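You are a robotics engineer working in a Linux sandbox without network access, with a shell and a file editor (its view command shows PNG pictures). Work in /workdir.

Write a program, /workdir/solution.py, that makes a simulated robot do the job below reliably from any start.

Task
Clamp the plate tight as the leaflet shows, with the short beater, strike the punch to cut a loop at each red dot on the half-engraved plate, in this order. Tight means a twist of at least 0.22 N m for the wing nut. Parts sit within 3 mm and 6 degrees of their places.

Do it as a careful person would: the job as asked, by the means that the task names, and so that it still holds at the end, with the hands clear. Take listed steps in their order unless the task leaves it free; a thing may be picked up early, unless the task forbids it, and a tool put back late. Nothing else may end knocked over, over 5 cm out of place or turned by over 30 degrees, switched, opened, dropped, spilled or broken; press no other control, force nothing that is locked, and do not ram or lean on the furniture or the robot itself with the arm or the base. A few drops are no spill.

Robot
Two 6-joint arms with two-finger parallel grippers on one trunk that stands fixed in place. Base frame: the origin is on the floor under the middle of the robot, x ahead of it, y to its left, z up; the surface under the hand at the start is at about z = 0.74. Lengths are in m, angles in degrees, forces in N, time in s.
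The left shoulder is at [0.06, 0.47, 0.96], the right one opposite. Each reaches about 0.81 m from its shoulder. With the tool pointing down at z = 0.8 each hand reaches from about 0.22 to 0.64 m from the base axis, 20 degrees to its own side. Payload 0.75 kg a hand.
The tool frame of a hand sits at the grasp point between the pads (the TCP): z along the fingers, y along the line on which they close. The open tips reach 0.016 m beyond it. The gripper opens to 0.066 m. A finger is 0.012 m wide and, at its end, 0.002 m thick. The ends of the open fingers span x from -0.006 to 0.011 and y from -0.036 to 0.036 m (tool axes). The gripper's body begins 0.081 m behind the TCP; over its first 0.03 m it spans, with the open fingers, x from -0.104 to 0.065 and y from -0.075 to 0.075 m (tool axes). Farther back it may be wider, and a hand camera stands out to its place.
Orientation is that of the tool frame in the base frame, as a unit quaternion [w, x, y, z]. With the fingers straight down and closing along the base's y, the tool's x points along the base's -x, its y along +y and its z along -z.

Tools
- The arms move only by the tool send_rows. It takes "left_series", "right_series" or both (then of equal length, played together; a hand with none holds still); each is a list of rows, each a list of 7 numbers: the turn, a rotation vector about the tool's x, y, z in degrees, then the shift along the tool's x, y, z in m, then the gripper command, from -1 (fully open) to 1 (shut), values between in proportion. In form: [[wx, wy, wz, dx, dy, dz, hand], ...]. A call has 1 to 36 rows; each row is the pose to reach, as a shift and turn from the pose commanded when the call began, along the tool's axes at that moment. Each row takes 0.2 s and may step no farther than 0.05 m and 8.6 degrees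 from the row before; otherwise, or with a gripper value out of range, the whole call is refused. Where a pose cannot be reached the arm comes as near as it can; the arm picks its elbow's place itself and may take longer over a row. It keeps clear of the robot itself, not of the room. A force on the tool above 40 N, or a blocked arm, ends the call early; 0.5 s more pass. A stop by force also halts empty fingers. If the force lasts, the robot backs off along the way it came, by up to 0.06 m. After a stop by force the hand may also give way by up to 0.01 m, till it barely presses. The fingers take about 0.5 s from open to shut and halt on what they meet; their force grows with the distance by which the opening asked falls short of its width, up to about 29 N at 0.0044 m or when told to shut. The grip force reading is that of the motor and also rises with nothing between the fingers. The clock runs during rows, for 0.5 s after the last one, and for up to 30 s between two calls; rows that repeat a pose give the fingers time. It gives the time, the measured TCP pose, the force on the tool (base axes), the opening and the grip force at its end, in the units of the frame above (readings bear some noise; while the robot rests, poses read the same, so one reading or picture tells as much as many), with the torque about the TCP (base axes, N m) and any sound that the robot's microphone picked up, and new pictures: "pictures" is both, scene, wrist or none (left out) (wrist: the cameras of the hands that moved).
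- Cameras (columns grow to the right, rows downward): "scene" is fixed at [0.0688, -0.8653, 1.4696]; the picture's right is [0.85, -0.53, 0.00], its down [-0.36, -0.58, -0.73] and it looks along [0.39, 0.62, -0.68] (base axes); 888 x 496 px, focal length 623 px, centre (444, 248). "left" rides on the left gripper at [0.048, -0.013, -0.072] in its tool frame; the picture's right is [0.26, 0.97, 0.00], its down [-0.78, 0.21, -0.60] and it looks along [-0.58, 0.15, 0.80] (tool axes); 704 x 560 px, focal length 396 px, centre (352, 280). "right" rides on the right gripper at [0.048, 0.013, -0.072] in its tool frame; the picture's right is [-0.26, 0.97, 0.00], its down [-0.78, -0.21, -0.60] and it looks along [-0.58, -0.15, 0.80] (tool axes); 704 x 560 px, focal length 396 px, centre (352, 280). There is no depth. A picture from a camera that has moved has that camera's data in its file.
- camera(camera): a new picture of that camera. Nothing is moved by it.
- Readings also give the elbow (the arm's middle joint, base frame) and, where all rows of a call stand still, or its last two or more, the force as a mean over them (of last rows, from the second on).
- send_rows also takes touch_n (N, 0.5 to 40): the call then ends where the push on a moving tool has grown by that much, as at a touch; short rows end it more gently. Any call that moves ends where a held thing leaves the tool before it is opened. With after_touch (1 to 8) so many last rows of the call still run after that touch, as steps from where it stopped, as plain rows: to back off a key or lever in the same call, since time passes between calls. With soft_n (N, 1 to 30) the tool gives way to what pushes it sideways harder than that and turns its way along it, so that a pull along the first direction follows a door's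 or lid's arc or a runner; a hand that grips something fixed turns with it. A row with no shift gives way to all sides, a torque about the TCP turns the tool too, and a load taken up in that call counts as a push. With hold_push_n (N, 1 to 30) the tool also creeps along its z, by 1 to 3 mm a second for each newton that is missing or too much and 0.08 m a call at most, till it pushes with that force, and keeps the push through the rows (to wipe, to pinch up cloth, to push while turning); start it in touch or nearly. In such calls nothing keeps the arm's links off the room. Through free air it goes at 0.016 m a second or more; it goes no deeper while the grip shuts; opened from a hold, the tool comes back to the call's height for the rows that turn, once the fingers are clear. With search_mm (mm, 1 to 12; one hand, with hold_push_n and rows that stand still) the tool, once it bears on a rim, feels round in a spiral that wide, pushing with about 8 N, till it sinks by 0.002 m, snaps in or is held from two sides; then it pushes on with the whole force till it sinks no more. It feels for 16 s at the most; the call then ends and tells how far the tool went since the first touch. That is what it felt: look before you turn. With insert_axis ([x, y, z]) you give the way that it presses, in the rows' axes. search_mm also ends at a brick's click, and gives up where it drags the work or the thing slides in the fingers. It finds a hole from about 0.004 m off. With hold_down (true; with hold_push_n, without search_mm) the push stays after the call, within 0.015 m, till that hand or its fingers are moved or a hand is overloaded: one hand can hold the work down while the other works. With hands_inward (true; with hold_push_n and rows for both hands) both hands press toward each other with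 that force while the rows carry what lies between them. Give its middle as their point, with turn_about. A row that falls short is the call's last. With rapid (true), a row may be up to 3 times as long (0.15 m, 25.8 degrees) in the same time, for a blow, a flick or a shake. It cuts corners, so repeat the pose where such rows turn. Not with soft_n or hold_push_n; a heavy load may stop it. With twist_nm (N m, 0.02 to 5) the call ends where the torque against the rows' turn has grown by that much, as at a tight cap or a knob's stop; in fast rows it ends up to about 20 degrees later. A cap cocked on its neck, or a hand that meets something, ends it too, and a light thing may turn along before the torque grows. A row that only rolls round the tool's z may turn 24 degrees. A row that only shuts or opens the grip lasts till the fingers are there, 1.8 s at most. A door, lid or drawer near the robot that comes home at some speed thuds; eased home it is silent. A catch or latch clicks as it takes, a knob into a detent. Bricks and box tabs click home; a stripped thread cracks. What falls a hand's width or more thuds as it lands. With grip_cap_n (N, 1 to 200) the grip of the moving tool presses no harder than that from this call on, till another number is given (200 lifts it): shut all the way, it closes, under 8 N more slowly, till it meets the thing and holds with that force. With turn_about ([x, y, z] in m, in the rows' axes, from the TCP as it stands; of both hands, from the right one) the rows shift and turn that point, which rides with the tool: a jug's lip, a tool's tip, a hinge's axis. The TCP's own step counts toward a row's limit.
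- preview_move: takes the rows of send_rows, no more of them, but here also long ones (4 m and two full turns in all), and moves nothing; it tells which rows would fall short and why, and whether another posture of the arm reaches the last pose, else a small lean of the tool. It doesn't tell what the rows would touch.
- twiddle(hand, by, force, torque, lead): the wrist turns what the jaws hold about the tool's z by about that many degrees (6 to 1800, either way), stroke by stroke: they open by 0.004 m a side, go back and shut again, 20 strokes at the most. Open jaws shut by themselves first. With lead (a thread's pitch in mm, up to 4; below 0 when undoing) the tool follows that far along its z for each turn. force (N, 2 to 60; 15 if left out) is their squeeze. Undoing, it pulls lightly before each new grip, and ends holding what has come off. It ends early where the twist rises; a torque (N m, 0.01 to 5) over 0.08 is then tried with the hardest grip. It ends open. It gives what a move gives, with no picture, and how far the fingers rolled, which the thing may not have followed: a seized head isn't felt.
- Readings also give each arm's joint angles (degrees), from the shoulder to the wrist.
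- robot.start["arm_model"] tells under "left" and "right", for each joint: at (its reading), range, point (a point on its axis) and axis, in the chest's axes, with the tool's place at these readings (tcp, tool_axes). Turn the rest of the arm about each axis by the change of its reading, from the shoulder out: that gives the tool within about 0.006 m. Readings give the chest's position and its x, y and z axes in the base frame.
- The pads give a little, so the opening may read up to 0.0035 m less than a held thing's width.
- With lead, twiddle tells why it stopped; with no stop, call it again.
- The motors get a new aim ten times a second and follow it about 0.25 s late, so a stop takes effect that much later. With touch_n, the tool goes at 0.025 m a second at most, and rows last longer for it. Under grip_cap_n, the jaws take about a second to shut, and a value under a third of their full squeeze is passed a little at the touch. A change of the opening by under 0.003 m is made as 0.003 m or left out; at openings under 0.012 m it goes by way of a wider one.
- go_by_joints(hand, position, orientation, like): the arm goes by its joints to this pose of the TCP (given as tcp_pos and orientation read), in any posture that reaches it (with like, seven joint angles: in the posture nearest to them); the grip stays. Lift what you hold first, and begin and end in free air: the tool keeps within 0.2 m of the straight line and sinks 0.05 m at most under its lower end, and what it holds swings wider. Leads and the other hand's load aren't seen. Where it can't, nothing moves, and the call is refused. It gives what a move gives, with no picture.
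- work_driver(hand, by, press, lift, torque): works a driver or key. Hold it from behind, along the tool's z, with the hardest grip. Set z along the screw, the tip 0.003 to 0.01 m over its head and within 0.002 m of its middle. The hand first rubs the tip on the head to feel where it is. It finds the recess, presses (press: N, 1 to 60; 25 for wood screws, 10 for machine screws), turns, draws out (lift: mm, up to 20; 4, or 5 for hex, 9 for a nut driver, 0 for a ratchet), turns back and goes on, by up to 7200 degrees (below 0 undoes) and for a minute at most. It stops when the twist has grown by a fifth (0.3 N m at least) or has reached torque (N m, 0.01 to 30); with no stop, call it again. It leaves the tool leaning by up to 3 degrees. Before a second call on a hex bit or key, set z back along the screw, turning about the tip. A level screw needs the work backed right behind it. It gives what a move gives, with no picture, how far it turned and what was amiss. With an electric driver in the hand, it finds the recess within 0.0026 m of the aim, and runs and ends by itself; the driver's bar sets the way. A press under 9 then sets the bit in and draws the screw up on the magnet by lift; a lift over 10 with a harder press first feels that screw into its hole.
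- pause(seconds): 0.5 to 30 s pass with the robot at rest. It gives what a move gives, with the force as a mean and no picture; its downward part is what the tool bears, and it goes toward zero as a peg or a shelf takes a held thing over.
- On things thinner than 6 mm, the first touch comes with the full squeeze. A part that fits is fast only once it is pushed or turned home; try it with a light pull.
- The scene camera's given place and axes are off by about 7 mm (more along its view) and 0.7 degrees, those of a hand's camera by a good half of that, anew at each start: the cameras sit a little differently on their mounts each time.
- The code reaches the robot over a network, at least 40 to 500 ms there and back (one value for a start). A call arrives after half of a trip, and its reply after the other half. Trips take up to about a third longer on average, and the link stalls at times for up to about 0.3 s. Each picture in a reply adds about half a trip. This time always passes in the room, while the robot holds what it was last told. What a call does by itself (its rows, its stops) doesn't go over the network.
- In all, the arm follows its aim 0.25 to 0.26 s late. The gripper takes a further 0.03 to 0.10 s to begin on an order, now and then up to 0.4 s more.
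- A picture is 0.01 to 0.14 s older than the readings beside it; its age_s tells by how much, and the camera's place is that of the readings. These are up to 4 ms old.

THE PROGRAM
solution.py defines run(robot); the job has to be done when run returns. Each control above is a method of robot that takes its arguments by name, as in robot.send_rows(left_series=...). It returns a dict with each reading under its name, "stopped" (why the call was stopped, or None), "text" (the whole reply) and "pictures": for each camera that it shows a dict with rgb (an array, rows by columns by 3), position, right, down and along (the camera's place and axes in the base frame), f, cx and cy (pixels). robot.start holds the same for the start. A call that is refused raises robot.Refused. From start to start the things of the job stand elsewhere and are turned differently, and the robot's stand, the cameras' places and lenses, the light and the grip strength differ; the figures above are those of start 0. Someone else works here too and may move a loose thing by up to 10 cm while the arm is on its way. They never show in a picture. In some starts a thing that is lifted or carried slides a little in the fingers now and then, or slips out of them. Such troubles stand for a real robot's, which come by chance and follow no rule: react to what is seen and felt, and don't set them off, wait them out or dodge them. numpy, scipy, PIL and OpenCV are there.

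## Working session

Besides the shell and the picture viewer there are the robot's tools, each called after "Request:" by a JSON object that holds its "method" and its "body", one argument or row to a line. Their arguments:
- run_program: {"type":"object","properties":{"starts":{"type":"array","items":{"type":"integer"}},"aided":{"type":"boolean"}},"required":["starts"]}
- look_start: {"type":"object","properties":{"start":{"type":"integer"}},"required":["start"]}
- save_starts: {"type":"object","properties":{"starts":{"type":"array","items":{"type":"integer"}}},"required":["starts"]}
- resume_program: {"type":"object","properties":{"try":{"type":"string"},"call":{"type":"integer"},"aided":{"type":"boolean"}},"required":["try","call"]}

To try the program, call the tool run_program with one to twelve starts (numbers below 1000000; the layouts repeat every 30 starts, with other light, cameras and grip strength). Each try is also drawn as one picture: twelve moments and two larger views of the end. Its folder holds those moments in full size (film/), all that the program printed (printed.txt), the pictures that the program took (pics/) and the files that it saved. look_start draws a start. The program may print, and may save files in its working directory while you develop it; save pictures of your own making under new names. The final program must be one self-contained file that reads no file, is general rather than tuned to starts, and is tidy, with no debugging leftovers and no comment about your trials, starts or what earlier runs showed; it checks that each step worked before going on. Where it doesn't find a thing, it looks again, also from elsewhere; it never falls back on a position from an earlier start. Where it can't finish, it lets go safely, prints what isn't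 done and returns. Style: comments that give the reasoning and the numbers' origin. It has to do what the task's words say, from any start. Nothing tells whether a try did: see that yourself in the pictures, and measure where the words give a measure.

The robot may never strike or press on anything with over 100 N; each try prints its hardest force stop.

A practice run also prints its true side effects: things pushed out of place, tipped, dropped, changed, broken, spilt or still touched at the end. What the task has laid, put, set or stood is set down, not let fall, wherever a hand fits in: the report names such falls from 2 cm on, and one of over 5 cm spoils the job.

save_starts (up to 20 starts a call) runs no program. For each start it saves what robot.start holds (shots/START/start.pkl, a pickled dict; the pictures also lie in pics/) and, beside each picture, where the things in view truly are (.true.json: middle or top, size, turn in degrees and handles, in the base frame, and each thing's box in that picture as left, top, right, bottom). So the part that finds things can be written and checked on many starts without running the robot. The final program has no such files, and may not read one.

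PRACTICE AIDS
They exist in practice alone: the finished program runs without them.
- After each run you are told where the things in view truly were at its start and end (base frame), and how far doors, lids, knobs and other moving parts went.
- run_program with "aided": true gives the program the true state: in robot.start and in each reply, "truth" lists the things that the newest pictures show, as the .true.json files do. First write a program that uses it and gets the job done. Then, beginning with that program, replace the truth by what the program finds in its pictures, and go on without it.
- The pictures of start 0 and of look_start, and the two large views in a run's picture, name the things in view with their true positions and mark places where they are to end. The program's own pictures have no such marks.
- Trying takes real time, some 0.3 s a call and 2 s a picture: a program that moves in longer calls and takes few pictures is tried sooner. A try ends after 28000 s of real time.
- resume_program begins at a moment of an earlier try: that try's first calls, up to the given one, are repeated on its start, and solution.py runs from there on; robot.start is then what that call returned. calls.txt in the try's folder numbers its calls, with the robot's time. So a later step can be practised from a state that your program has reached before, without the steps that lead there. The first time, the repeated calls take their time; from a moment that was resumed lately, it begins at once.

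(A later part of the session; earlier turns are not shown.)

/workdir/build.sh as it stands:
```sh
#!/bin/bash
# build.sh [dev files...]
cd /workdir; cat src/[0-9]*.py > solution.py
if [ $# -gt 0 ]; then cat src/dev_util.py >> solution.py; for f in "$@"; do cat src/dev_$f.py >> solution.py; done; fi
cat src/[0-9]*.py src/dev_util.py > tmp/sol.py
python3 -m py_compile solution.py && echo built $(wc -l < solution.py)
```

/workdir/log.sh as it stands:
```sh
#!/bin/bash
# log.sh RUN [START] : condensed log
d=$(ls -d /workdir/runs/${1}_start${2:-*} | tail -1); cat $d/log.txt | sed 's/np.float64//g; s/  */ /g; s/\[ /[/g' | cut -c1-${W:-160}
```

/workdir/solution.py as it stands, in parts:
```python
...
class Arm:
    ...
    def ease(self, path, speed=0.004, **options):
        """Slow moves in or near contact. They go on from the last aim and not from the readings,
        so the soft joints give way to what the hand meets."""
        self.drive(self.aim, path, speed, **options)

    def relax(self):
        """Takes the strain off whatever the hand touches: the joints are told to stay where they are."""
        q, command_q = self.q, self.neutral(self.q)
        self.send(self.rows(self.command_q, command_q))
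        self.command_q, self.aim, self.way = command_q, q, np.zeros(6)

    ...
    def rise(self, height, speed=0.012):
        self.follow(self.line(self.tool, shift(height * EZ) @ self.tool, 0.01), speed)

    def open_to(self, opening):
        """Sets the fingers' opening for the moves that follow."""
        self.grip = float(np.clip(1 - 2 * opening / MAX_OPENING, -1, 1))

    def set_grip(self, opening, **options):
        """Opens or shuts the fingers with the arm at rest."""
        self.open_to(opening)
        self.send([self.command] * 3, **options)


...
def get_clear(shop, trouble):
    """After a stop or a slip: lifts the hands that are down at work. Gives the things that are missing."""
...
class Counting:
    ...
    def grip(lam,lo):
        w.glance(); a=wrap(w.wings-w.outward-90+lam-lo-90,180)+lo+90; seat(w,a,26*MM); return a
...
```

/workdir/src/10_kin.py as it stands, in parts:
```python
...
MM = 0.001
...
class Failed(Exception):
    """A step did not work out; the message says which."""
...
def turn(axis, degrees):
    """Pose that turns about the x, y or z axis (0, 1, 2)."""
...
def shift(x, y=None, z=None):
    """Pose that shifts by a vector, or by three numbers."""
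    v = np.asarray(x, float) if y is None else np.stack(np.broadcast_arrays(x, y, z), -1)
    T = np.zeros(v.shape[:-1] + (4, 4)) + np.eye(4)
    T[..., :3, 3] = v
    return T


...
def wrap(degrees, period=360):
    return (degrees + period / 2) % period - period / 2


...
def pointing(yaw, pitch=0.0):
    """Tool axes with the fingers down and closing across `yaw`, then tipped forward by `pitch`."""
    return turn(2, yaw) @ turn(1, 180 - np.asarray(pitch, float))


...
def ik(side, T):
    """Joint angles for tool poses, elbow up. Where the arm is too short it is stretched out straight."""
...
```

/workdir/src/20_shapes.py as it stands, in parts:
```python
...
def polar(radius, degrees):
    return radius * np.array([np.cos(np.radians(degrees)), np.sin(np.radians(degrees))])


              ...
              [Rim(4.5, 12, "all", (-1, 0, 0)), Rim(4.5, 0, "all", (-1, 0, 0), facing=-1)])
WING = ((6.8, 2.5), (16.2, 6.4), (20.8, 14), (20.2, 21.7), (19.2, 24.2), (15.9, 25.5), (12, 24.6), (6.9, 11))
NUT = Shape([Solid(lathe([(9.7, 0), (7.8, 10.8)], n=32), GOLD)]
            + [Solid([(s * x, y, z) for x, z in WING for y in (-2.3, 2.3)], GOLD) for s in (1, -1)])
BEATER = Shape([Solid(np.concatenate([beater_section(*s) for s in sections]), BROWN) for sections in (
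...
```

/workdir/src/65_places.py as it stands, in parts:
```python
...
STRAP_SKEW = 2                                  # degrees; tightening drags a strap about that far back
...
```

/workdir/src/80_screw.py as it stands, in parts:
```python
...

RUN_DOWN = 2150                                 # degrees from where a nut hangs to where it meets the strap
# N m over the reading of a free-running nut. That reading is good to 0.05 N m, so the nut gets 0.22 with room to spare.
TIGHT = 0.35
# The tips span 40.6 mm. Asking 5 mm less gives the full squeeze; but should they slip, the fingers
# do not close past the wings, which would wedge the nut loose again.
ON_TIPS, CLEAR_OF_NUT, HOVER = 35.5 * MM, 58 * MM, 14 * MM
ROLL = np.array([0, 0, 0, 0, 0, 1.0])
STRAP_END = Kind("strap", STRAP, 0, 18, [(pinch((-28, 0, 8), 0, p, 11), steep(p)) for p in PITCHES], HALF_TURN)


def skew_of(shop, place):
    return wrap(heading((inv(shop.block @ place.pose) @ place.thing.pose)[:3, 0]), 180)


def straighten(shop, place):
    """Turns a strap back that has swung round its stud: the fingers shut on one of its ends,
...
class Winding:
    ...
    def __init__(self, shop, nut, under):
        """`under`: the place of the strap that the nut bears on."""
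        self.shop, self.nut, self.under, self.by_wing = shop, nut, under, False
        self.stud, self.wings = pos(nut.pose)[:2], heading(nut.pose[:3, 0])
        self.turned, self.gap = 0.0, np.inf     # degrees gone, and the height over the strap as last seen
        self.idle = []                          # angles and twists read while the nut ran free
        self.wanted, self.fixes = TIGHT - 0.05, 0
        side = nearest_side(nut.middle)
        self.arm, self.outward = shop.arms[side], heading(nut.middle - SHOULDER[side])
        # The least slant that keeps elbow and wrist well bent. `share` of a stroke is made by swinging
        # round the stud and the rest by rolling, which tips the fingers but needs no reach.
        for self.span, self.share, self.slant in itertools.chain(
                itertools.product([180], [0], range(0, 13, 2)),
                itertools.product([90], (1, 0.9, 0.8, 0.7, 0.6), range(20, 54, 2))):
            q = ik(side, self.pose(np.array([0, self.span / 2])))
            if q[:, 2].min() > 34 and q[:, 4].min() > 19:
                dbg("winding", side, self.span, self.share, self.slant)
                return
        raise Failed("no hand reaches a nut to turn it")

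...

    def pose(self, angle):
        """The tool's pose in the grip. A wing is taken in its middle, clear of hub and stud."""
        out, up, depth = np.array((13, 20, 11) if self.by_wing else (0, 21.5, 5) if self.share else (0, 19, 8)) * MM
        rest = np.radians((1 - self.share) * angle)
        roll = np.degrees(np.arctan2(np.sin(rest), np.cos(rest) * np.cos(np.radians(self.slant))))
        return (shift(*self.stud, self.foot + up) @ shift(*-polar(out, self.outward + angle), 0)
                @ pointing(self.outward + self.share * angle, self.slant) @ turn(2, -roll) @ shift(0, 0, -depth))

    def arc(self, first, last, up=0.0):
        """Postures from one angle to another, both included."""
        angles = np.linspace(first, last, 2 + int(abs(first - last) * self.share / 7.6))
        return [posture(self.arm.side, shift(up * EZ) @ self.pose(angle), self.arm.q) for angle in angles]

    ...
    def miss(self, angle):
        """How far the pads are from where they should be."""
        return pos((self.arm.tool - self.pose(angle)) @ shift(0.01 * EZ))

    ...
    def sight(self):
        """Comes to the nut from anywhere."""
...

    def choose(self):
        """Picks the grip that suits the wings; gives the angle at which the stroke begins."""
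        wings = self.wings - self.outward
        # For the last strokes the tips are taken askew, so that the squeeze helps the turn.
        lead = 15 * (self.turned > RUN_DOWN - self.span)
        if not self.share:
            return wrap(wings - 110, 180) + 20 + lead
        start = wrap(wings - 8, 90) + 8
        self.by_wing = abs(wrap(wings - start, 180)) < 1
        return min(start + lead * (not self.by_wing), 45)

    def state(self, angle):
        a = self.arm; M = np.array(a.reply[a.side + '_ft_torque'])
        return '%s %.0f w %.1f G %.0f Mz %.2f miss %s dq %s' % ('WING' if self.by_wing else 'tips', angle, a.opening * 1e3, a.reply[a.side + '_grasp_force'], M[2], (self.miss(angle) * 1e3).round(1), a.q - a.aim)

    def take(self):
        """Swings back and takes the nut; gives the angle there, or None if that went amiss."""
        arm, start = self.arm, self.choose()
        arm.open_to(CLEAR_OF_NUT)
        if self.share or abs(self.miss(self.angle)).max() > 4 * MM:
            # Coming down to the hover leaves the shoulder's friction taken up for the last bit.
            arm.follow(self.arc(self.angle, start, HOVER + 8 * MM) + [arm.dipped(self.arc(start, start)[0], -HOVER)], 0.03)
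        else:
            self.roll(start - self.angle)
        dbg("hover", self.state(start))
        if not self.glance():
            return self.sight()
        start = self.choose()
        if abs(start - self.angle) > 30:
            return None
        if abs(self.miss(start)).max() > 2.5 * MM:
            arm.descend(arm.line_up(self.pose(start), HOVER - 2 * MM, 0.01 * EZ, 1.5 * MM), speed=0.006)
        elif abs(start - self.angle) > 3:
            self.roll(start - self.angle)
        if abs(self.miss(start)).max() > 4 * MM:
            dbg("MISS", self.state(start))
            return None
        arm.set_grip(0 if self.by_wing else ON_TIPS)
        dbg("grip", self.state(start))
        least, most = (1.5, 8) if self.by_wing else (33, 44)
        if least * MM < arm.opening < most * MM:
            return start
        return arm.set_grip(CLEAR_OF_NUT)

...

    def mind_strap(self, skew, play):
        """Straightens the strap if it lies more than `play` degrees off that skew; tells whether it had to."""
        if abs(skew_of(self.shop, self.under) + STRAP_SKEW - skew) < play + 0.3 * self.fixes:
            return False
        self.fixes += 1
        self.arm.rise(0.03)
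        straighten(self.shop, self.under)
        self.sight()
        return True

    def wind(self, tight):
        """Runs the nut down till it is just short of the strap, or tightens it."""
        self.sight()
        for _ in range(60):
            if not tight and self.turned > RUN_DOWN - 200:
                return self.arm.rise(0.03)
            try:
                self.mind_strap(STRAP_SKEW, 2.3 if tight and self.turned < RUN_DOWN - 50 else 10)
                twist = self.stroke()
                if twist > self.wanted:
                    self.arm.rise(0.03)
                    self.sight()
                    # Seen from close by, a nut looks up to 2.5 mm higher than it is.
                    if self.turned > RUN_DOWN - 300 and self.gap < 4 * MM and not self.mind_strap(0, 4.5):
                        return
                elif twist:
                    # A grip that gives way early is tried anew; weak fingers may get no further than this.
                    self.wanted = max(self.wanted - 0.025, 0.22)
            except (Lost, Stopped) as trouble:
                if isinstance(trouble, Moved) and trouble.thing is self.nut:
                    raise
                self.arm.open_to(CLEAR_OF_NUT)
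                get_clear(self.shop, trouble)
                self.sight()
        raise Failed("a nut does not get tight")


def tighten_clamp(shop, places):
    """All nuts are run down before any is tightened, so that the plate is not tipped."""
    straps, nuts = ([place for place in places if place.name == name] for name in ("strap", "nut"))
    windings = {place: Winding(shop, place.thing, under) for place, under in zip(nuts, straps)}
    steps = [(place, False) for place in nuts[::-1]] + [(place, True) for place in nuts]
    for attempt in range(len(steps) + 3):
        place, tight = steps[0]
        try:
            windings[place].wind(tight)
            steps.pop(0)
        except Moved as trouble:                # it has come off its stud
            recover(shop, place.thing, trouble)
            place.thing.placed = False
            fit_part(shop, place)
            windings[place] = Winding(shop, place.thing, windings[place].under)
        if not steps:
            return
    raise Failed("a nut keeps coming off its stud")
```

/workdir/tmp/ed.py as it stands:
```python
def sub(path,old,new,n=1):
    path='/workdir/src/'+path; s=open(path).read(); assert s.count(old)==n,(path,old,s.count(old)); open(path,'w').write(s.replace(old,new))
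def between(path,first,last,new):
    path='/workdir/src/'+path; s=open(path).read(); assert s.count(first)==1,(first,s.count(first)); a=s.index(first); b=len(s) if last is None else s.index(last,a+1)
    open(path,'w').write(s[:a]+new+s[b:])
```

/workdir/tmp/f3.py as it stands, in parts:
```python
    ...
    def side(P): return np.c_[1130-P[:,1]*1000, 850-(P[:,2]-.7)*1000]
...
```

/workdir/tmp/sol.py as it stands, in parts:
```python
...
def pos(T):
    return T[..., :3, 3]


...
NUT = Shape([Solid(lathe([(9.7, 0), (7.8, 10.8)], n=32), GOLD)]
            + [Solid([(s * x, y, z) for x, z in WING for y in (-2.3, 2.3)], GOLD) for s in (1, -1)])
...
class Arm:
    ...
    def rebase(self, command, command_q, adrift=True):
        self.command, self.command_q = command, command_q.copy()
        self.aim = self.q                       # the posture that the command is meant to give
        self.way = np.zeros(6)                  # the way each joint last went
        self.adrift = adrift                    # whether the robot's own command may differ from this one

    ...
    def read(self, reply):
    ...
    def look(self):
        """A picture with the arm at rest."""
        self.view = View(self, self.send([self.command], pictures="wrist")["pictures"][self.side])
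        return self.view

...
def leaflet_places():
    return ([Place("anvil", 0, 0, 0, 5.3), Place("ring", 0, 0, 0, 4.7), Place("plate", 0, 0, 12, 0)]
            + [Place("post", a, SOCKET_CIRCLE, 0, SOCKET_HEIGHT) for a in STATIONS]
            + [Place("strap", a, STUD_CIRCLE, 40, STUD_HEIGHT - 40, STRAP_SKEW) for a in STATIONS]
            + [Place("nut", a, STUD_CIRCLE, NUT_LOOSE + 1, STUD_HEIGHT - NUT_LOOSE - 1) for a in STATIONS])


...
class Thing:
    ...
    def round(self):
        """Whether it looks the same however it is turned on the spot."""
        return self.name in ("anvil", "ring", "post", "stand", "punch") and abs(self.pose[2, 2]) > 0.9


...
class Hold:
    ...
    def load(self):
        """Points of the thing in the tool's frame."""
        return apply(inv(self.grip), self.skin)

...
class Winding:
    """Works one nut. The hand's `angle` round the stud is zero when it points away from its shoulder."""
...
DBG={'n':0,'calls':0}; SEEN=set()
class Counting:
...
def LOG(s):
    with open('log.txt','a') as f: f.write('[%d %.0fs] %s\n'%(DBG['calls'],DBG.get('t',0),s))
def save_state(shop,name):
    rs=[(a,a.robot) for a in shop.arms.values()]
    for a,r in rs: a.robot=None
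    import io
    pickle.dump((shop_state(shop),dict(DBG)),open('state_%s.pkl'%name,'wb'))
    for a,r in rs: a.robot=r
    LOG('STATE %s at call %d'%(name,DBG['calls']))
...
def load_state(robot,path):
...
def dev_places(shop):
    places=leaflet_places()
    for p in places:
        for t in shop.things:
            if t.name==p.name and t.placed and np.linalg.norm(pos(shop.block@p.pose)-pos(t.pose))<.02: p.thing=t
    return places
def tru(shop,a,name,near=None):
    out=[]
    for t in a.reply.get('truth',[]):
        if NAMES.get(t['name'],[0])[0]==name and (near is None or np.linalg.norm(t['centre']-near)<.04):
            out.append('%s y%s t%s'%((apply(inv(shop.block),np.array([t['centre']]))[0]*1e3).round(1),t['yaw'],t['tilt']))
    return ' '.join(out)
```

Request:
{"method": "resume_program", "body": {
  "try": "071_start136",
  "call": 1361,
  "aided": true
}}

```text
start 136: the program ran to its end; ended at 3229 s after 368 calls; force stops 1, the hardest at 40 N; side effects: none; picture: runs/078_start136/film.png
truly, at the start (base frame, m): round anvil middle [0.371, 0.39, 0.749], turned 174.0 degrees; leather ring middle [0.623, 0.205, 0.749], turned -98.0 degrees; half-engraved plate middle [0.411, 0.251, 0.754], turned -94.0 degrees; heel post middle [0.403, -0.368, 0.76], turned -153.0 degrees; clamp strap middle [0.328, -0.203, 0.746], turned 63.0 degrees; heel post middle [0.544, -0.303, 0.76], turned -145.0 degrees; clamp strap middle [0.68, -0.453, 0.746], turned 30.0 degrees; heel post middle [0.491, -0.26, 0.76], turned 122.0 degrees; clamp strap middle [0.558, -0.244, 0.746], turned 16.0 degrees; wing nut middle [0.409, -0.273, 0.747], turned -95.0 degrees; wing nut middle [0.345, -0.314, 0.747], turned 66.0 degrees; wing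 nut middle [0.649, -0.228, 0.747], turned -144.0 degrees; short beater middle [0.456, -0.495, 0.762], turned -38.0 degrees
truly, at the end (base frame, m): leather ring middle [0.506, -0.061, 0.779], turned -98.0 degrees; half-engraved plate middle [0.505, -0.061, 0.796], turned -91.0 degrees; clamp strap middle [0.452, 0.034, 0.816], turned -59.0 degrees; heel post middle [0.641, -0.06, 0.79], turned 151.0 degrees; clamp strap middle [0.451, -0.153, 0.816], turned 58.0 degrees; heel post middle [0.437, -0.177, 0.79], turned 23.0 degrees; clamp strap middle [0.612, -0.06, 0.816], turned 3.0 degrees; wing nut middle [0.451, 0.034, 0.835], turned 18.0 degrees; wing nut middle [0.613, -0.06, 0.835], turned 94.0 degrees; wing nut middle [0.451, -0.153, 0.835], turned 135.0 degrees; short beater middle [0.456, -0.495, 0.762], turned -38.0 degrees; leaflet middle [0.827, -0.011, 0.873], turned -88.0 degrees; teal punch middle [0.616, 0.345, 0.806], turned -114.0 degrees; punch stand middle [0.618, 0.347, 0.761], turned -114.0 degrees
```

```bash
cd /workdir; W=400 ./log.sh 078 | grep -v "line_up\|descend\|\] strap\|anchor\|glance\|pic\|seated" | sed 's/\[[-0-9. ]*\] y/y/g; s/ t0//g; s/[.0-9]*\] y/y/g; s/; the commanded.*one//; s/stopped in row//; s/(right hand)//' | cut -c1-230
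```

```text
[1361 2565s] winding right 180 0 0
[1376 2586s] undone 140 -0.09/-0.10/24.8 y-144.0 strapy60.0
[1383 2605s] TEXT  28 : the torque grew by the amount asked
[1384 2606s] twist_nm 0.10 sp 3 from y-144.0 strapy60.0 went 78 -0.04/-0.04/25.5  28 : the torque grew by the amount asked y161.0 strapy60.0
[1397 2624s] undone 140 -0.08/-0.07/25.9 y-84.0 strapy60.0
[1406 2648s] twist_nm 0.15 sp 3 from y-84.0 strapy60.0 went 164 0.22/0.24/26.2 None y137.0 strapy59.0
[1414 2661s] twist_nm 0.15 sp 3 from y137.0 strapy59.0 went 20 -0.01/0.00/26.9  8 : the torque grew by the amount asked y137.0 strapy59.0
[1422 2673s] undone 140 -0.07/-0.06/25.9 y-108.0 strapy59.0
[1431 2694s] twist_nm 0.22 sp 3 from y-108.0 strapy59.0 went 140 0.25/0.24/26.6 None y137.0 strapy58.0
[1439 2709s] twist_nm 0.22 sp 3 from y137.0 strapy58.0 went 38 0.09/0.08/26.2  14 : the torque grew by the amount asked y125.0 strapy58.0
[1447 2721s] undone 140 -0.06/-0.05/26.9 y-118.0 strapy58.0
[1456 2743s] twist_nm 0.30 sp 3 from y-118.0 strapy58.0 went 121 0.18/0.18/26.2  6 : the torque grew by the amount asked y148.0 strapy58.0
[1464 2754s] undone 140 -0.06/-0.07/24.8 y-96.0 strapy58.0
[1472 2770s] twist_nm 0.22 sp 8 from y-96.0 strapy58.0 went 151 0.23/0.24/26.6 None y139.0 strapy58.0
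[1480 2783s] twist_nm 0.22 sp 8 from y139.0 strapy58.0 went 45 -0.04/-0.04/25.9  7 : the torque grew by the amount asked y120.0 strapy57.0
[1488 2795s] undone 140 -0.12/-0.11/26.2 y-124.0 strapy57.0
[1497 2816s] twist_nm 0.40 sp 3 from y-124.0 strapy57.0 went 124 0.54/0.54/27.6 None y143.0 strapy57.0
[1510 2838s] twist_nm 0.40 sp 3 from y143.0 strapy57.0 went 27 0.25/0.26/26.6  11 : the torque grew by the amount asked y135.0 strapy58.0
[1514 2843s] winding right 90 1 44
[1524 2864s] TEXT  4 : the held thing left the tool
[1526 2867s] undo tips -12:-0.07/-0.29/40.6 2:-0.16/-0.20/40.3 17:0.19/0.04/37.4 31:0.03/-0.12/35.0 45:0.05/-0.13/35.0 y118.0 strapy2.0
[1529 2871s] ADRIFT right 0.04 [0.01 0.19 1.61 0.09 -0.89 -0.48] [27. 63. 36. 42. 58. -71.]
[1543 2895s] undo tips -11:-0.25/-0.40/40.3 2:-0.17/-0.18/40.3 17:-0.13/-0.25/40.6 31:-0.06/-0.22/40.6 45:-0.08/-0.21/40.6 y-178.0 strapy2.0
[1559 2922s] undo both -21:0.00/-0.23/3.8 -8:0.02/-0.14/3.8 6:-0.01/-0.04/3.8 19:-0.09/-0.10/3.8 32:0.02/-0.08/3.8 45:-0.04/-0.08/3.8 y-98.0 strapy2.0
[1572 2958s] both twist_nm 0.10 from y-97.0 strapy2.0 went 45..-59 0.17/-0.15/4.2 None y168.0 strapy2.0
[1584 2979s] tips twist_nm 0.10 from y167.0 strapy2.0 went 55..53 -0.15/-0.17/39.9  3 : the torque grew by the amount asked; the commanded pose is y163.0 strapy2.0
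[1598 3010s] tips twist_nm 0.15 from y159.0 strapy2.0 went 55..9 0.11/0.08/39.5  26 : the torque grew by the amount asked; the commanded pose is y119.0 strapy3.0
[1612 3033s] fork twist_nm 0.15 from y119.0 strapy3.0 went 52..21 0.32/0.28/32.2  19 : the torque grew by the amount asked; the commanded pose is y115.0 strapy3.0
[1625 3053s] fork twist_nm 0.22 from y115.0 strapy3.0 went 48..26 0.17/0.07/30.1  11 : the torque grew by the amount asked; the commanded pose is y115.0 strapy3.0
[1638 3074s] fork twist_nm 0.22 from y115.0 strapy3.0 went 48..25 0.17/0.07/29.7  11 : the torque grew by the amount asked; the commanded pose is y115.0 strapy3.0
[1651 3094s] fork twist_nm 0.30 from y115.0 strapy3.0 went 48..24 0.20/0.09/31.1  11 : the torque grew by the amount asked; the commanded pose is y114.0 strapy3.0
[1665 3117s] fork twist_nm 0.30 from y114.0 strapy3.0 went 47..25 0.20/0.11/30.4  11 : the torque grew by the amount asked; the commanded pose is y110.0 strapy3.0
[1679 3138s] fork twist_nm 0.30 from y110.0 strapy3.0 went 43..21 0.03/-0.10/30.1  11 : the torque grew by the amount asked; the commanded pose is y105.0 strapy3.0
[1696 3166s] fork twist_nm 0.40 from y105.0 strapy3.0 went 39..6 0.30/0.38/32.5  21 : the torque grew by the amount asked; the commanded pose is y101.0 strapy3.0
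[1709 3190s] fork twist_nm 0.40 from y101.0 strapy3.0 went 34..2 0.28/0.34/32.5  25 : the torque grew by the amount asked; the commanded pose is y96.0 strapy3.0
[1722 3218s] TEXT stops so far: 1, the hardest at 40 N
[1722 3218s] TEXT  31 : the force on the tool passed its limit at 40 N (the readings are from after the stop)
[1723 3219s] fork twist_nm 0.40 from y96.0 strapy3.0 went 29..-7 0.35/0.41/33.6  31 : the force on the tool passed its limit at 40 N (the readin y94.0 strapy3.0
```

```bash
cd /workdir; for s in 123 138 145 140 148; do echo == $s; W=220 ./log.sh 071 $s | awk '/STATE last/{f=1} f' | grep "straps\|before\|squeez\|stroke\|straighten\|glance" | sed 's/\[[-0-9. ]*\] y/y/g; s/ t0//g; s/^\[[0-9]* [0-9]*s\] //; s/#[0-9]*//; s/glance nut.*lag/lag/' | tr '\n' '|'; echo; done
```

```text
== 123
straps y-1.0 y-60.0 y61.0|lag 1 y44.0 y-1.0 |before y-1.0|straighten right 2.418 -3 29.02|squeeze 0.0177 -3.713 y0.0|squeezed 0.0177 y2.0 |lag -0 y44.0 y2.0 |lag -3 y44.0 y2.0 |stroke 2290 True [0.27] [3.9 6.3]|lag 16 y44.0 y2.0 |lag 0 y21.0 y-60.0 |before y-60.0|straighten left 0.3655 -3 19.55|squeeze 0.018 -3.248 y-59.0|squeezed 0.0174 y-57.0 |lag 0 y21.0 y-57.0 |lag -0 y21.0 y-57.0 |stroke 2278 True [0.18 0.17 0.03 -0.09] [40.2 40.8 40.8 40.2 38.7]|lag 38 y21.0 y-57.0 |
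== 138
straps y-60.0 y-121.0 y-178.0|lag 0 y113.0 y-178.0 |before y-178.0|straighten right 1.439 -3 37.51|squeeze 0.0175 -3.474 y-175.0|squeezed 0.0175 y-175.0 |lag 0 y113.0 y-176.0 |lag -1 y113.0 y-176.0 |stroke 2222 False [0.41] [39.9 40.6]|lag 15 y113.0 y-176.0 |lag 0 y33.0 y-60.0 |before y-60.0|straighten left 0.1021 -3 9.877|squeeze 0.0177 -2.861 y-59.0|squeezed 0.0175 y-58.0 |lag 0 y33.0 y-58.0 |lag -0 y33.0 y-58.0 |stroke 2259 False [0.52] [39.4 39.4]|lag -1 y20.0 y-59.0 |
== 145
straps y62.0 y-177.0 y122.0|lag 1 y110.0 y-177.0 |before y-177.0|straighten left inf -3 40.78|lag -1 y110.0 y-177.0 |lag 1 y110.0 y-177.0 |stroke 2253 True [0.17 0.11 -0.06] [40.3 40.9 40. 38.4]|lag 37 y110.0 y-177.0 |lag 0 y68.0 y122.0 |before y122.0|straighten left 0.5492 -3 19.6|squeeze 0.0179 -3.012 y123.0|squeezed 0.0179 y124.0 |lag -2 y66.0 y123.0 |lag 0 y66.0 y123.0 |stroke 2211 False [0.46] [39.8 40.6]|lag 11 y65.0 y123.0 |
== 140
straps y-57.0 y-176.0 y-118.0|lag 1 y102.0 y-176.0 |before y-176.0|straighten right 0.3875 -3 18.73|squeeze 0.0174 -3.669 y-174.0|squeezed 0.0174 y-174.0 |lag -1 y101.0 y-174.0 |lag 0 y101.0 y-174.0 | w.under.pose=w.under.pose@turn(2,skew_of(shop,w.under)+5); straighten(shop,w.under); w.sight(); dbg('after',w.stroke()); w.arm.rise(.03); w.sight()| File "solution.py", line 2461, in stroke|
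== 148
```

```bash
cd /workdir/tmp; cat > shares.py <<'EOF'
import pickle,numpy as np
exec(open('sol.py').read())
dbg=lambda *a:None
L=pickle.load(open('layouts.pkl','rb')); print(type(L), type(L[0]) , (L[0].keys() if hasattr(L[0],'keys') else [type(x) for x in L[0]]))
for k in range(30):
    e=L[k]; B=e['block'] if hasattr(e,'keys') else e[0]
    shop=SimpleNamespace(block=B,arms={'left':SimpleNamespace(side='left'),'right':SimpleNamespace(side='right')})
    out=[]
    for p in leaflet_places():
        if p.name=='nut':
            w=Winding(shop,Thing('nut',NUT,B@p.pose),None); out.append('%s %.1f %d'%(w.arm.side[0],w.share,w.slant))
    print(k,pos(B).round(3),out)
EOF
python3 shares.py 2>&1 | tail -32
```

```text
<class 'dict'> <class 'dict'> dict_keys(['parts', 'block'])
0 [ 0.45 -0.06  0.77] ['r 1.0 24', 'l 0.0 0', 'r 0.0 0']
1 [ 0.46 -0.01  0.77] ['r 1.0 46', 'l 0.0 0', 'r 0.0 0']
2 [ 0.46 -0.06  0.77] ['r 1.0 30', 'l 0.0 0', 'r 0.0 0']
3 [ 0.51 -0.11  0.77] ['r 1.0 32', 'r 0.0 4', 'r 0.0 0']
4 [ 0.46 -0.1   0.77] ['r 0.0 10', 'r 0.0 0', 'r 0.0 0']
5 [ 0.46 -0.1   0.77] ['r 0.0 12', 'r 0.0 0', 'r 0.0 0']
6 [ 0.5  -0.06  0.77] ['r 1.0 46', 'l 0.0 2', 'r 0.0 0']
7 [ 0.46 -0.01  0.77] ['r 1.0 44', 'l 0.0 0', 'r 0.0 0']
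8 [0.5  0.04 0.77] ['l 0.8 44', 'l 0.0 0', 'r 0.0 0']
9 [ 0.45 -0.01  0.77] ['r 1.0 42', 'l 0.0 0', 'r 0.0 0']
10 [ 0.46 -0.01  0.77] ['r 1.0 44', 'l 0.0 0', 'r 0.0 0']
11 [ 0.5  -0.07  0.77] ['r 1.0 42', 'l 0.0 0', 'r 0.0 0']
12 [ 0.45 -0.11  0.77] ['r 0.0 10', 'r 0.0 0', 'r 0.0 0']
13 [0.46 0.04 0.77] ['l 1.0 32', 'l 0.0 0', 'r 0.0 0']
14 [ 0.51 -0.01  0.77] ['r 0.7 50', 'l 0.0 0', 'r 0.0 0']
15 [0.51 0.04 0.77] ['l 0.8 46', 'l 0.0 0', 'r 0.0 0']
16 [ 0.5  -0.06  0.77] ['r 1.0 44', 'l 0.0 0', 'r 0.0 0']
17 [ 0.45 -0.11  0.77] ['r 0.0 8', 'r 0.0 0', 'r 0.0 0']
18 [ 0.46 -0.01  0.77] ['r 1.0 46', 'l 0.0 0', 'r 0.0 0']
19 [ 0.51 -0.07  0.77] ['r 1.0 46', 'l 0.0 2', 'r 0.0 0']
20 [ 0.46 -0.11  0.77] ['r 0.0 10', 'r 0.0 0', 'r 0.0 0']
21 [ 0.5  -0.06  0.77] ['r 1.0 46', 'l 0.0 0', 'r 0.0 0']
22 [0.45 0.04 0.77] ['l 1.0 32', 'l 0.0 0', 'r 0.0 0']
23 [0.5  0.04 0.77] ['l 0.9 48', 'l 0.0 0', 'r 0.0 0']
24 [0.51 0.04 0.77] ['l 0.8 46', 'l 0.0 0', 'r 0.0 0']
25 [ 0.46 -0.01  0.77] ['r 1.0 44', 'l 0.0 0', 'r 0.0 0']
26 [0.51 0.04 0.77] ['l 0.8 44', 'l 0.0 0', 'r 0.0 0']
27 [0.45 0.04 0.77] ['l 1.0 34', 'l 0.0 0', 'r 0.0 0']
28 [ 0.46 -0.01  0.77] ['r 1.0 44', 'l 0.0 0', 'r 0.0 0']
29 [ 0.5  -0.06  0.77] ['r 1.0 46', 'l 0.0 0', 'r 0.0 0']
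```

```bash
cd /workdir/tmp; head -32 ../src/10_kin.py | grep -n import; grep -n "STRAP_SKEW" ../src/*.py | grep -v dbg | cut -c1-200; sed -n 1,53p ../src/65_places.py | sed -n 8,53p
```

```text
1:import contextlib
2:import copy
3:import itertools
4:from types import SimpleNamespace
6:import cv2
7:import numpy as np
8:from scipy.optimize import least_squares
9:from scipy.spatial import ConvexHull
10:from scipy.spatial.transform import Rotation
../src/65_places.py:46:STRAP_SKEW = 2                                  # degrees; tightening drags a strap about that far back
../src/65_places.py:52:            + [Place("strap", a, STUD_CIRCLE, 40, STUD_HEIGHT - 40, STRAP_SKEW) for a in STATIONS]
../src/80_screw.py:225:        if abs(skew_of(self.shop, self.under) + STRAP_SKEW - skew) < play + 0.3 * self.fixes:
../src/80_screw.py:240:                self.mind_strap(STRAP_SKEW, 2.3 if tight and self.turned < RUN_DOWN - 50 else 10)
class Place:
    """Where a part belongs. `entry`: how many mm over that it meets the rim or stud that guides it;
    nothing guides the plate."""

    def __init__(self, name, station, radius, height, entry, skew=0):
        self.name, self.entry = name, entry * MM
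        self.pose = turn(2, station) @ shift(radius * MM, 0, height * MM) @ turn(2, skew)
        self.thing = None

    def choices(self):
        """The poses in which the part may be brought, and what each costs."""
        if self.name == "nut":
            return self.pose @ turn(2, np.arange(0, 180, 7.5)), None
        if self.name == "post":
            # The far one is reached only with the stud between the fingers and the hand close over
            # the plate's rim. Half way in it is guided enough to be let go.
            rises, spins = np.repeat([0, 2.5, 5], 3), np.tile([0, 2.5, 5], 3)
            return self.pose @ shift(0, 0, rises * MM) @ turn(2, spins), rises / 8
        return self.pose, None

    def met_by(self, pose):
        """Whether a part at this pose is in place, by two thirds of the 3 mm and 6 degrees allowed."""
        off = inv(self.pose) @ pose
        period = {"plate": 360, "strap": 180}.get(self.name)
        slanted = min(angle_between(off[:3, 2], [EZ, -EZ]))
        dbg("met", self.name, pos(off) * 1e3, slanted, heading(off[:3, 0]))
        if self.name == "nut":                  # it hangs loosely on its stud as yet
            return np.linalg.norm(pos(off)) < 4 * MM and slanted < 10
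        # Heights are seen less well from above; a part that rests on a rim is at least 4.7 mm too high.
        return (np.linalg.norm(pos(off)[:2]) < 2.2 * MM and pos(off)[2] < 3 * MM and slanted < 4
                and not (period and abs(wrap(heading(off[:3, 0]), period)) > 4))

    def claim(self, thing, pose):
        thing.placed = self.met_by(pose)
        self.thing = thing if thing.placed else None


STRAP_TOP, NUT_LOOSE = 52, 59.3                 # mm; a nut slides down its stud that far by itself
STRAP_SKEW = 2                                  # degrees; tightening drags a strap about that far back


def leaflet_places():
    return ([Place("anvil", 0, 0, 0, 5.3), Place("ring", 0, 0, 0, 4.7), Place("plate", 0, 0, 12, 0)]
            + [Place("post", a, SOCKET_CIRCLE, 0, SOCKET_HEIGHT) for a in STATIONS]
            + [Place("strap", a, STUD_CIRCLE, 40, STUD_HEIGHT - 40, STRAP_SKEW) for a in STATIONS]
            + [Place("nut", a, STUD_CIRCLE, NUT_LOOSE + 1, STUD_HEIGHT - NUT_LOOSE - 1) for a in STATIONS])
```

```bash
cd /workdir/tmp; cat > e1.py <<'EOF'
from ed import *
F='../src/80_screw.py'
sub('../src/10_kin.py',"import itertools\n","import itertools\nfrom collections import namedtuple\n")
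between(F,'RUN_DOWN = 2150','ROLL = np.array','''RUN_DOWN = 2150                                 # degrees from where a nut hangs to where it meets the strap
# The twist reading that leaves 0.22 N m well behind. An upright hand's is good to 0.08 N m; in a
# slanted hand's, the friction of all joints adds up to 0.2.
TIGHT_UPRIGHT, TIGHT_SLANTED = 0.33, 0.48
# A spot of the nut (toward the hand, up), the spot of the pads that goes there (tool x, z), the opening
# that is asked and the openings of a good grip; all in mm.
NutGrip = namedtuple("NutGrip", "spot pad asked fits")
# The tips span 40.6 mm. Asking 5 mm less gives the full squeeze; but should they slip, the fingers
# do not close past the wings, which would wedge the nut loose again.
TIPS_UPRIGHT = NutGrip((0, 19), (0, 8), 35.5, (33, 44))
TIPS_SLANTED = NutGrip((0, 21.5), (0, 5), 35.5, (33, 44))
WING = NutGrip((13, 20), (0, 11), 0, (1.5, 8))  # 12 mm of lever, so 0.25 N m pry weak fingers open
HUB = NutGrip((0, 11), (9, 8), 0, (1.5, 22))    # both wings lie between the pads: thrice the lever, but 20 degrees of play
CLEAR_OF_NUT, HOVER = 58 * MM, 14 * MM
''')
sub('../src/20_shapes.py','WING = ((6.8','WING_OUTLINE = ((6.8'); sub('../src/20_shapes.py','for x, z in WING for','for x, z in WING_OUTLINE for')
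sub(F,'''        self.shop, self.nut, self.under, self.by_wing = shop, nut, under, False
''','''        self.shop, self.nut, self.under = shop, nut, under
''')
sub(F,'''        self.wanted, self.fixes = TIGHT - 0.05, 0
''','''        self.bears, self.fixes = False, 0       # whether a grip has given way; how often the strap was straightened
''')
sub(F,'''            q = ik(side, self.pose(np.array([0, self.span / 2])))
''','''            self.tips = self.grip = TIPS_SLANTED if self.share else TIPS_UPRIGHT
            q = ik(side, self.pose(np.array([0, self.span / 2])))
''')
between(F,'    def pose(self, angle):','    def arc(','''    def pose(self, angle):
        """The tool's pose in the present grip."""
        (out, up), (side, depth) = np.array([self.grip.spot, self.grip.pad]) * MM
        swing = self.share * np.clip(angle, -45, 45)
        rest = np.radians(angle - swing)
        roll = np.degrees(np.arctan2(np.sin(rest), np.cos(rest) * np.cos(np.radians(self.slant))))
        return (shift(*self.stud, self.foot + up) @ shift(*-polar(out, self.outward + angle), 0)
                @ pointing(self.outward + swing, self.slant) @ turn(2, -roll) @ shift(-side, 0, -depth))

''')
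between(F,'    def choose(self):','    def state(','''    def choose(self):
        """Picks the grip that suits the wings; gives the angles at which the stroke begins and ends."""
        wings = self.wings - self.outward
        # For the last strokes the tips are taken askew, so that the squeeze helps the turn.
        lead = 15 * (self.turned > RUN_DOWN - self.span)
        if not self.share:
            return wrap(wings - 110, 180) + 20 + lead, -90
        # To hand the nut over from one strong grip to the other, the hand rolls on past the ends of its swing.
        swing = 45 * self.share
        last, play = (-swing - 32, 33) if self.bears else (-45, 8)
        wings = (wings - last - play) % 180 + last + play
        if wings < 53:
            self.grip = HUB if self.bears else WING
            return min(wings, 45), last
        self.grip = self.tips
        return min(wings - 90 + lead, swing + 17 if lead else 45), -45

''')
sub(F,"'WING' if self.by_wing else 'tips'","{WING: 'WING', HUB: 'HUB'}.get(self.grip, 'tips')")
sub(F,'''        """Swings back and takes the nut; gives the angle there, or None if that went amiss."""
        arm, start = self.arm, self.choose()
''','''        """Swings back and takes the nut; gives the angles for the stroke, or None if that went amiss."""
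        arm, (start, last) = self.arm, self.choose()
''')
sub(F,'''        start = self.choose()
        if abs(start - self.angle) > 30:''','''        start, last = self.choose()
        if abs(start - self.angle) > 30:''')
between(F,'        arm.set_grip(0 if self.by_wing','    def mind_strap','''        arm.set_grip(self.grip.asked * MM)
        dbg("grip", self.state(start))
        if self.grip.fits[0] < arm.opening / MM < self.grip.fits[1]:
            return start, last
        return arm.set_grip(CLEAR_OF_NUT)

    def twist(self, angle):
        """The twist on the nut: the reading, less what the joints' friction gave at this angle before."""
        reading = self.arm.reply[self.arm.side + "_ft_torque"][2]
        angles, readings = np.array(self.idle or [(0, reading)]).T
        weights = np.exp(-0.5 * ((angles - angle) / 8) ** 2) + 1e-3
        if self.turned < RUN_DOWN - self.span - 50 and reading < TIGHT_UPRIGHT:
            self.idle.append((angle, reading))
        return reading - np.average(readings, weights=weights)

    def stroke(self, start, last):
        """Turns the nut as far as the hand goes, or till it resists. Tells whether two of three
        readings in a row showed it tight, and whether the grip gave way."""
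        arm, angle, up = self.arm, start, 0.0
        twists, openings, tight, gave = [0.0, 0.0], [arm.opening], False, False
        try:
            while angle > last and not (tight or gave):
                # Till it has caught the thread, the nut is kept down so that it stays on its stud.
                loose, late = self.turned < 200, self.turned + start - angle > RUN_DOWN - 30
                # Once it bears, the twist grows by 0.004 N m a degree, and the strap creeps as long as that lasts.
                step = min(12 if late else 16 if loose or self.share else 31, angle - last)
                if self.share:
                    # A hand that sagged as it swings would come to bear on the strap.
                    up = -3 * MM if loose else np.clip(up - 0.6 * self.miss(angle)[2], -2 * MM, 6 * MM)
                    arm.ease(self.arc(angle, angle - step, up)[1:], 0.02)
                else:
                    self.roll(-step)
                angle -= step
                twists.append(self.twist(angle))
                openings.append(arm.opening)
                tight = np.median(twists[-3:]) > (TIGHT_SLANTED if self.share else TIGHT_UPRIGHT)
                gave = (arm.opening < max(openings) - 1.5 * MM if self.grip is self.tips else
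                        arm.opening > min(openings) + (3 if self.grip is HUB else 1.5) * MM)
                if self.miss(angle)[2] * (1 if loose else -1) > 5.5 * MM:
                    break
        except Lost:
            gave = True
        self.wings, self.turned = self.wings - start + self.angle, self.turned + start - self.angle
        if self.turned > RUN_DOWN - 30:
            with contextlib.suppress(Lost):
                arm.relax()
        # Round the hub the fingers are low, and opened wide they might strike the strap.
        with contextlib.suppress(Lost):
            arm.set_grip(arm.opening + 7 * MM if self.grip is HUB else CLEAR_OF_NUT)
        dbg("stroke", int(self.turned), tight, gave, np.array(twists[2:]), *([(np.array(openings) * 1e3).round(1)] if self.turned > RUN_DOWN else []))
        return tight, gave

''')
between(F,'    def wind(self, tight):','def tighten_clamp','''    def advance(self):
        """Makes a stroke; tells whether the nut is tight. It also is when it no longer follows a strong
        grip: with the weakest squeeze, 21 N, the tips give 0.35 N m and the hub more."""
        angles = self.take()
        if angles is None:
            return False
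        before, (tight, gave) = self.turned, self.stroke(*angles)
        if self.turned < RUN_DOWN and not (tight or gave or self.grip is HUB):
            return False
        tried = gave if self.grip is HUB else self.grip is self.tips and self.turned - before > 20
        self.arm.rise(0.03)
        self.sight()
        # Seen from close by, a nut looks up to 2.5 mm higher than it is.
        down = self.turned > RUN_DOWN - 300 and self.gap < 4 * MM
        self.bears |= down and gave
        dbg("advance", tight, tried, self.turned - before, self.gap * 1e3)
        return down and (tight or tried and self.turned - before < 8)

    def wind(self, tighten):
        """Runs the nut down till it is just short of the strap, or tightens it."""
        done = False
        self.sight()
        for _ in range(60):
            if not tighten and self.turned > RUN_DOWN - 200:
                return self.arm.rise(0.03)
            try:
                if not done:
                    self.mind_strap(STRAP_SKEW, 2.3 if tighten and self.turned < RUN_DOWN - 50 else 10)
                    done = self.advance()
                elif not self.mind_strap(0, 4):
                    return
            except (Lost, Stopped) as trouble:
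                if isinstance(trouble, Moved) and trouble.thing is self.nut:
                    raise
                self.arm.open_to(CLEAR_OF_NUT)
                get_clear(self.shop, trouble)
                self.sight()
        raise Failed("a nut does not get tight")


''')
sub('../src/65_places.py','STRAP_SKEW = 2                                  #','STRAP_SKEW = 2.5                                #')
EOF
python3 e1.py; cd ..; ./build.sh; python3 tmp/lint.py solution.py | head; grep -n "TIGHT\b\|ON_TIPS\|by_wing" src/[0-9]*.py; grep -n "STATE p11\|stroke 2184\|stroke 2234" runs/071_start141/log.txt runs/071_start139/log.txt
```

```text
built 2953
unused masses gravity_torque
unused spots runs_across
undefined dbg follow 766
unused steer stir
undefined dbg descend 806
undefined dbg line_up 824
unused k genexpr
unused like likely_spots
unused edges likely_spots
unused worth clearest
runs/071_start141/log.txt:325:[530 1033s] STATE p11 at call 530
runs/071_start141/log.txt:654:[1229 2148s] stroke 2184 False [-0.02  0.05 -0.04  0.01  0.05  0.07] [40.8 40.8 40.8 40.8 40.8 40.8 40.8]
runs/071_start139/log.txt:291:[437 852s] STATE p11 at call 437
runs/071_start139/log.txt:614:[1113 1921s] stroke 2234 False [-0.    0.06  0.01  0.07  0.05  0.11] [40.8 40.8 40.8 40.8 40.8 40.8 40.8]
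```

```bash
cd /workdir; cp src/dev_p.py tmp/dev_p_fork.py; cat > src/dev_p.py <<'EOF'
import traceback,os
def run(robot):
    robot=Counting(robot)
    S,call,t0=(141,1229,2184) if robot.start['time_s']>2000 else (139,1113,2234)
    shop=load_state(robot,'/workdir/runs/071_start%d/state_p11.pkl'%S); DBG['calls']=call
    for a in shop.arms.values(): a.read(robot.start); a.rebase(a.reported,a.motors)
    places=dev_places(shop); straps,nuts=([p for p in places if p.name==n] for n in ('strap','nut'))
    try:
        for k in range(3):
            w=Winding(shop,nuts[k].thing,straps[k]); w.turned=t0 if k==0 else 1962; w.idle=[(0,0.05 if k==0 else .02)]
            if k==0: w.arm.rise(.03)
            w.sight(); w.turned=t0 if k==0 else 1962; w.wind(True); w.arm.look(); dbg('DONE',tru(shop,w.arm,'strap'))
        save_state(shop,'tight')
    except Exception as e: LOG(traceback.format_exc())
EOF
./build.sh p
```

```text
built 3078
```

Request:
{"method": "resume_program", "body": {
  "try": "071_start141",
  "call": 1229,
  "aided": true
}}

```text
start 141: the program ran to its end; ended at 2389 s after 154 calls; force stops 0; side effects: none; picture: runs/079_start141/film.png
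truly, at the start (base frame, m): round anvil middle [0.492, 0.383, 0.749], turned 80.0 degrees; leather ring middle [0.615, 0.183, 0.749], turned -90.0 degrees; half-engraved plate middle [0.405, 0.227, 0.754], turned -178.0 degrees; heel post middle [0.392, -0.212, 0.76], turned 90.0 degrees; clamp strap middle [0.634, -0.203, 0.746], turned 23.0 degrees; heel post middle [0.637, -0.257, 0.76], turned 101.0 degrees; heel post middle [0.691, -0.321, 0.76], turned -134.0 degrees; clamp strap middle [0.62, -0.362, 0.746], turned 38.0 degrees; wing nut middle [0.583, -0.297, 0.747], turned -9.0 degrees; wing nut middle [0.743, -0.334, 0.747], turned -100.0 degrees; wing nut middle [0.329, -0.318, 0.747], turned 31.0 degrees; short beater middle [0.471, -0.403, 0.762], turned 106.0 degrees
truly, at the end (base frame, m): leather ring middle [0.505, -0.061, 0.779], turned -80.0 degrees; half-engraved plate middle [0.507, -0.061, 0.796], turned -88.0 degrees; heel post middle [0.64, -0.06, 0.79], turned 135.0 degrees; clamp strap middle [0.613, -0.061, 0.816], turned -2.0 degrees; heel post middle [0.438, 0.057, 0.79], turned 52.0 degrees; clamp strap middle [0.451, 0.033, 0.816], turned 119.0 degrees; heel post middle [0.437, -0.176, 0.79], turned -38.0 degrees; clamp strap middle [0.452, -0.153, 0.816], turned 62.0 degrees; wing nut middle [0.451, -0.154, 0.835], turned 9.0 degrees; wing nut middle [0.613, -0.06, 0.835], turned -9.0 degrees; wing nut middle [0.451, 0.034, 0.835], turned 14.0 degrees; short beater middle [0.471, -0.403, 0.762], turned 106.0 degrees; leaflet middle [0.828, -0.058, 0.873], turned -98.0 degrees; punch stand middle [0.623, 0.36, 0.761], turned -93.0 degrees
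```

```bash
cd /workdir; cat > wl.sh <<'EOF'
#!/bin/bash
W=260 /workdir/log.sh $1 $2 | awk '/glance/{g=$0; sub(/.*lag /,"",g); G=g; next} /grip (WING|tips|HUB)/{m=$4" "$5" w"$7" G"$9; next} /stroke/{print m, $0 " || " G; next} /advance/{print $0 " || " G; next} /line_up|descend|\] strap|anchor|hover/{next} {print}' | sed 's/\[[-0-9. ]*\] y/y/g; s/ t0//g; s/\[[0-9]* [0-9]*s\] //; s/#[0-9]*//; s/False/F/g; s/True/T/g' | cut -c1-200
EOF
chmod +x wl.sh; ./wl.sh 079
```

```text
winding right 90 1 46
WING 44 w3.9 G25 stroke 2273 F T [0.11 0.17 0.16 0.14 0.26 0.38 0.44 0.4 ] [3.9 3.9 3.9 3.9 4.2 4.2 4.5 5.1 6. ] || -1 y82.0 y2.0 
advance F F 76.97 0.02702 || 12 y4.0 y0.0 
HUB -32 w15.6 G25 stroke 2293 F T [0.44 0.47 0.3 ] [15.6 4.5 7.5 10.8] || 0 y4.0 y0.0 
advance F T 13.25 0.3492 || 19 y-9.0 y-2.0 
tips 59 w40.2 G16 stroke 2310 F T [0.09 0.3 0.14] [40.2 40.8 40.8 38.7] || -1 y-9.0 y-2.0 
advance F T -0.4708 0.6183 || 36 y-10.0 y-2.0 
DONE y-2.0 y63.0 t1
winding left 180 0 0
tips 90 w40.8 G19 stroke 2141 F F [0.02 0.04 0.01 0.08 0.11 0.07] || -0 y-48.0 y122.0 t1 
tips 105 w40.2 G14 stroke 2286 F T [0.12 0.13 0.11 0.16 0.19 0.28 0.2 0.2 0.29 0.41 0.24 -0.05] [40.2 40.2 40.2 40.2 40.2 40.2 40.2 40.8 40.8 40.8 40.8 40.8 38.7] || 0 y132.0 y121.0 
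advance F T 108 1.173 || 36 y24.0 y120.0 
tips -3 w39.9 G14 stroke 2271 T F [0.36 0.57] [39.9 40.5 40.5] || -0 y24.0 y120.0 
advance T T 9.552 0.9882 || 12 y14.0 y119.0 
DONE y-2.0 y119.0 y63.0
winding right 180 0 0
tips 90 w40.8 G20 stroke 2141 F F [0.02 0.05 0.02 0.11 0.17 0.28] || 0 y-141.0 y63.0 
tips 106 w39.3 G14 stroke 2186 T F [0.23 0.24 0.41 0.52] [39.3 39.9 39.9 39.3 39.3] || 0 y41.0 y62.0 
advance T T 31.8 -0.2901 || 14 y9.0 y62.0 
DONE y-2.0 y119.0 y62.0
STATE tight at call 1383
```

```bash
cd /workdir; for s in 123 133 136 138 139 141 142 145 146 148; do echo -n "$s: "; grep -h "grip tips" runs/071_start$s/log.txt | awk '{k=sprintf("%.0f",$7); n[k]++; g[k]+=$9} END{for(k in n) printf "w%s:G%.0f(%d) ",k,g[k]/n[k],n[k]}'; echo; done; W=200 ./log.sh 071 143 | grep -v "line_up\|descend\|anchor" | sed -n '/STATE p5/,$p' | cut -c1-190 | head -90
```

```text
123: w39:G16(1) w40:G21(11) w41:G24(31) 
133: w39:G28(1) w40:G33(1) w41:G32(37) 
136: w38:G16(1) w39:G20(1) w40:G32(2) w41:G32(37) 
138: w39:G29(2) w40:G32(2) w41:G32(37) 
139: w41:G21(37) 
141: w41:G20(78) 
142: w40:G24(2) w41:G26(37) 
145: w40:G16(10) w41:G21(37) 
146: w40:G20(4) w41:G26(43) 
148: w40:G12(4) w41:G19(37) 
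[330 665s] STATE p5 at call 330
[330 665s] plan strap right False 0.06569 6.439 118 0 0
[332 681s] take strap m0.97/177 [0.1 -1.3 -1.3] #45
[338 689s] at [0.01 -0.11 0.55] [-0.91 -0.13 -1.11] 1.9403696
[339 691s] width 0.0177
[340 692s] lifted strap 7.15 6.949 [3.04 0.39] [-1.6 -1.4 -6.1]
[342 697s] held strap m0.89/125 #46
[345 701s] down 0.4831
[348 705s] plan strap left True 3.895 3.895 0 38 38
[351 718s] take strap m0.91/146 [0.8 -0.2 0.3] #47
[356 724s] at [-0.35 -0.35 -0.16] [-0.29 -1.85 0.32] 1.6692877
[357 726s] width 0.0173
[358 728s] lifted strap 9.272 8.971 [2.97 -0.38] [2.9 -8. -6.1]
[359 730s] TROUBLE stopped in row 6 (left hand): the held thing left the tool; the commanded pose is now the measured one
[361 733s] dropped strap [0.42 -0.08 0.86] [41.6 -206.4 -24.5] y-90.0 t0 [122.6 -210.4 -24.5] y83.0 t0 [-166.4 -36.3 -21.5] y-81.0 t90 #48
[369 752s] find strap 0 [(0.37)] [329.8 7.03 739.96] [-0. 0. 1.]
[375 774s] find strap 1 [(0.45)] [335.56 7.76 732.49] [-0.01 0.01 1. ]
[381 799s] find strap 2 [(0.35)] [334.29 2.83 738.41] [-0. 0. 1.]
[387 820s] find strap 3 [(0.38)] [331.85 3.13 743.38] [-0. 0. 1.]
[415 881s] find strap 4 [(0.4)] [332.76 3.32 742. ] [-0. -0. 1.]
[418 895s] find strap 5 [(0.4)] [332.76 3.32 742. ] [-0. -0. 1.]
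[445 948s] GIVE UP a strap was not found
[445 948s] STATE last at call 445
```

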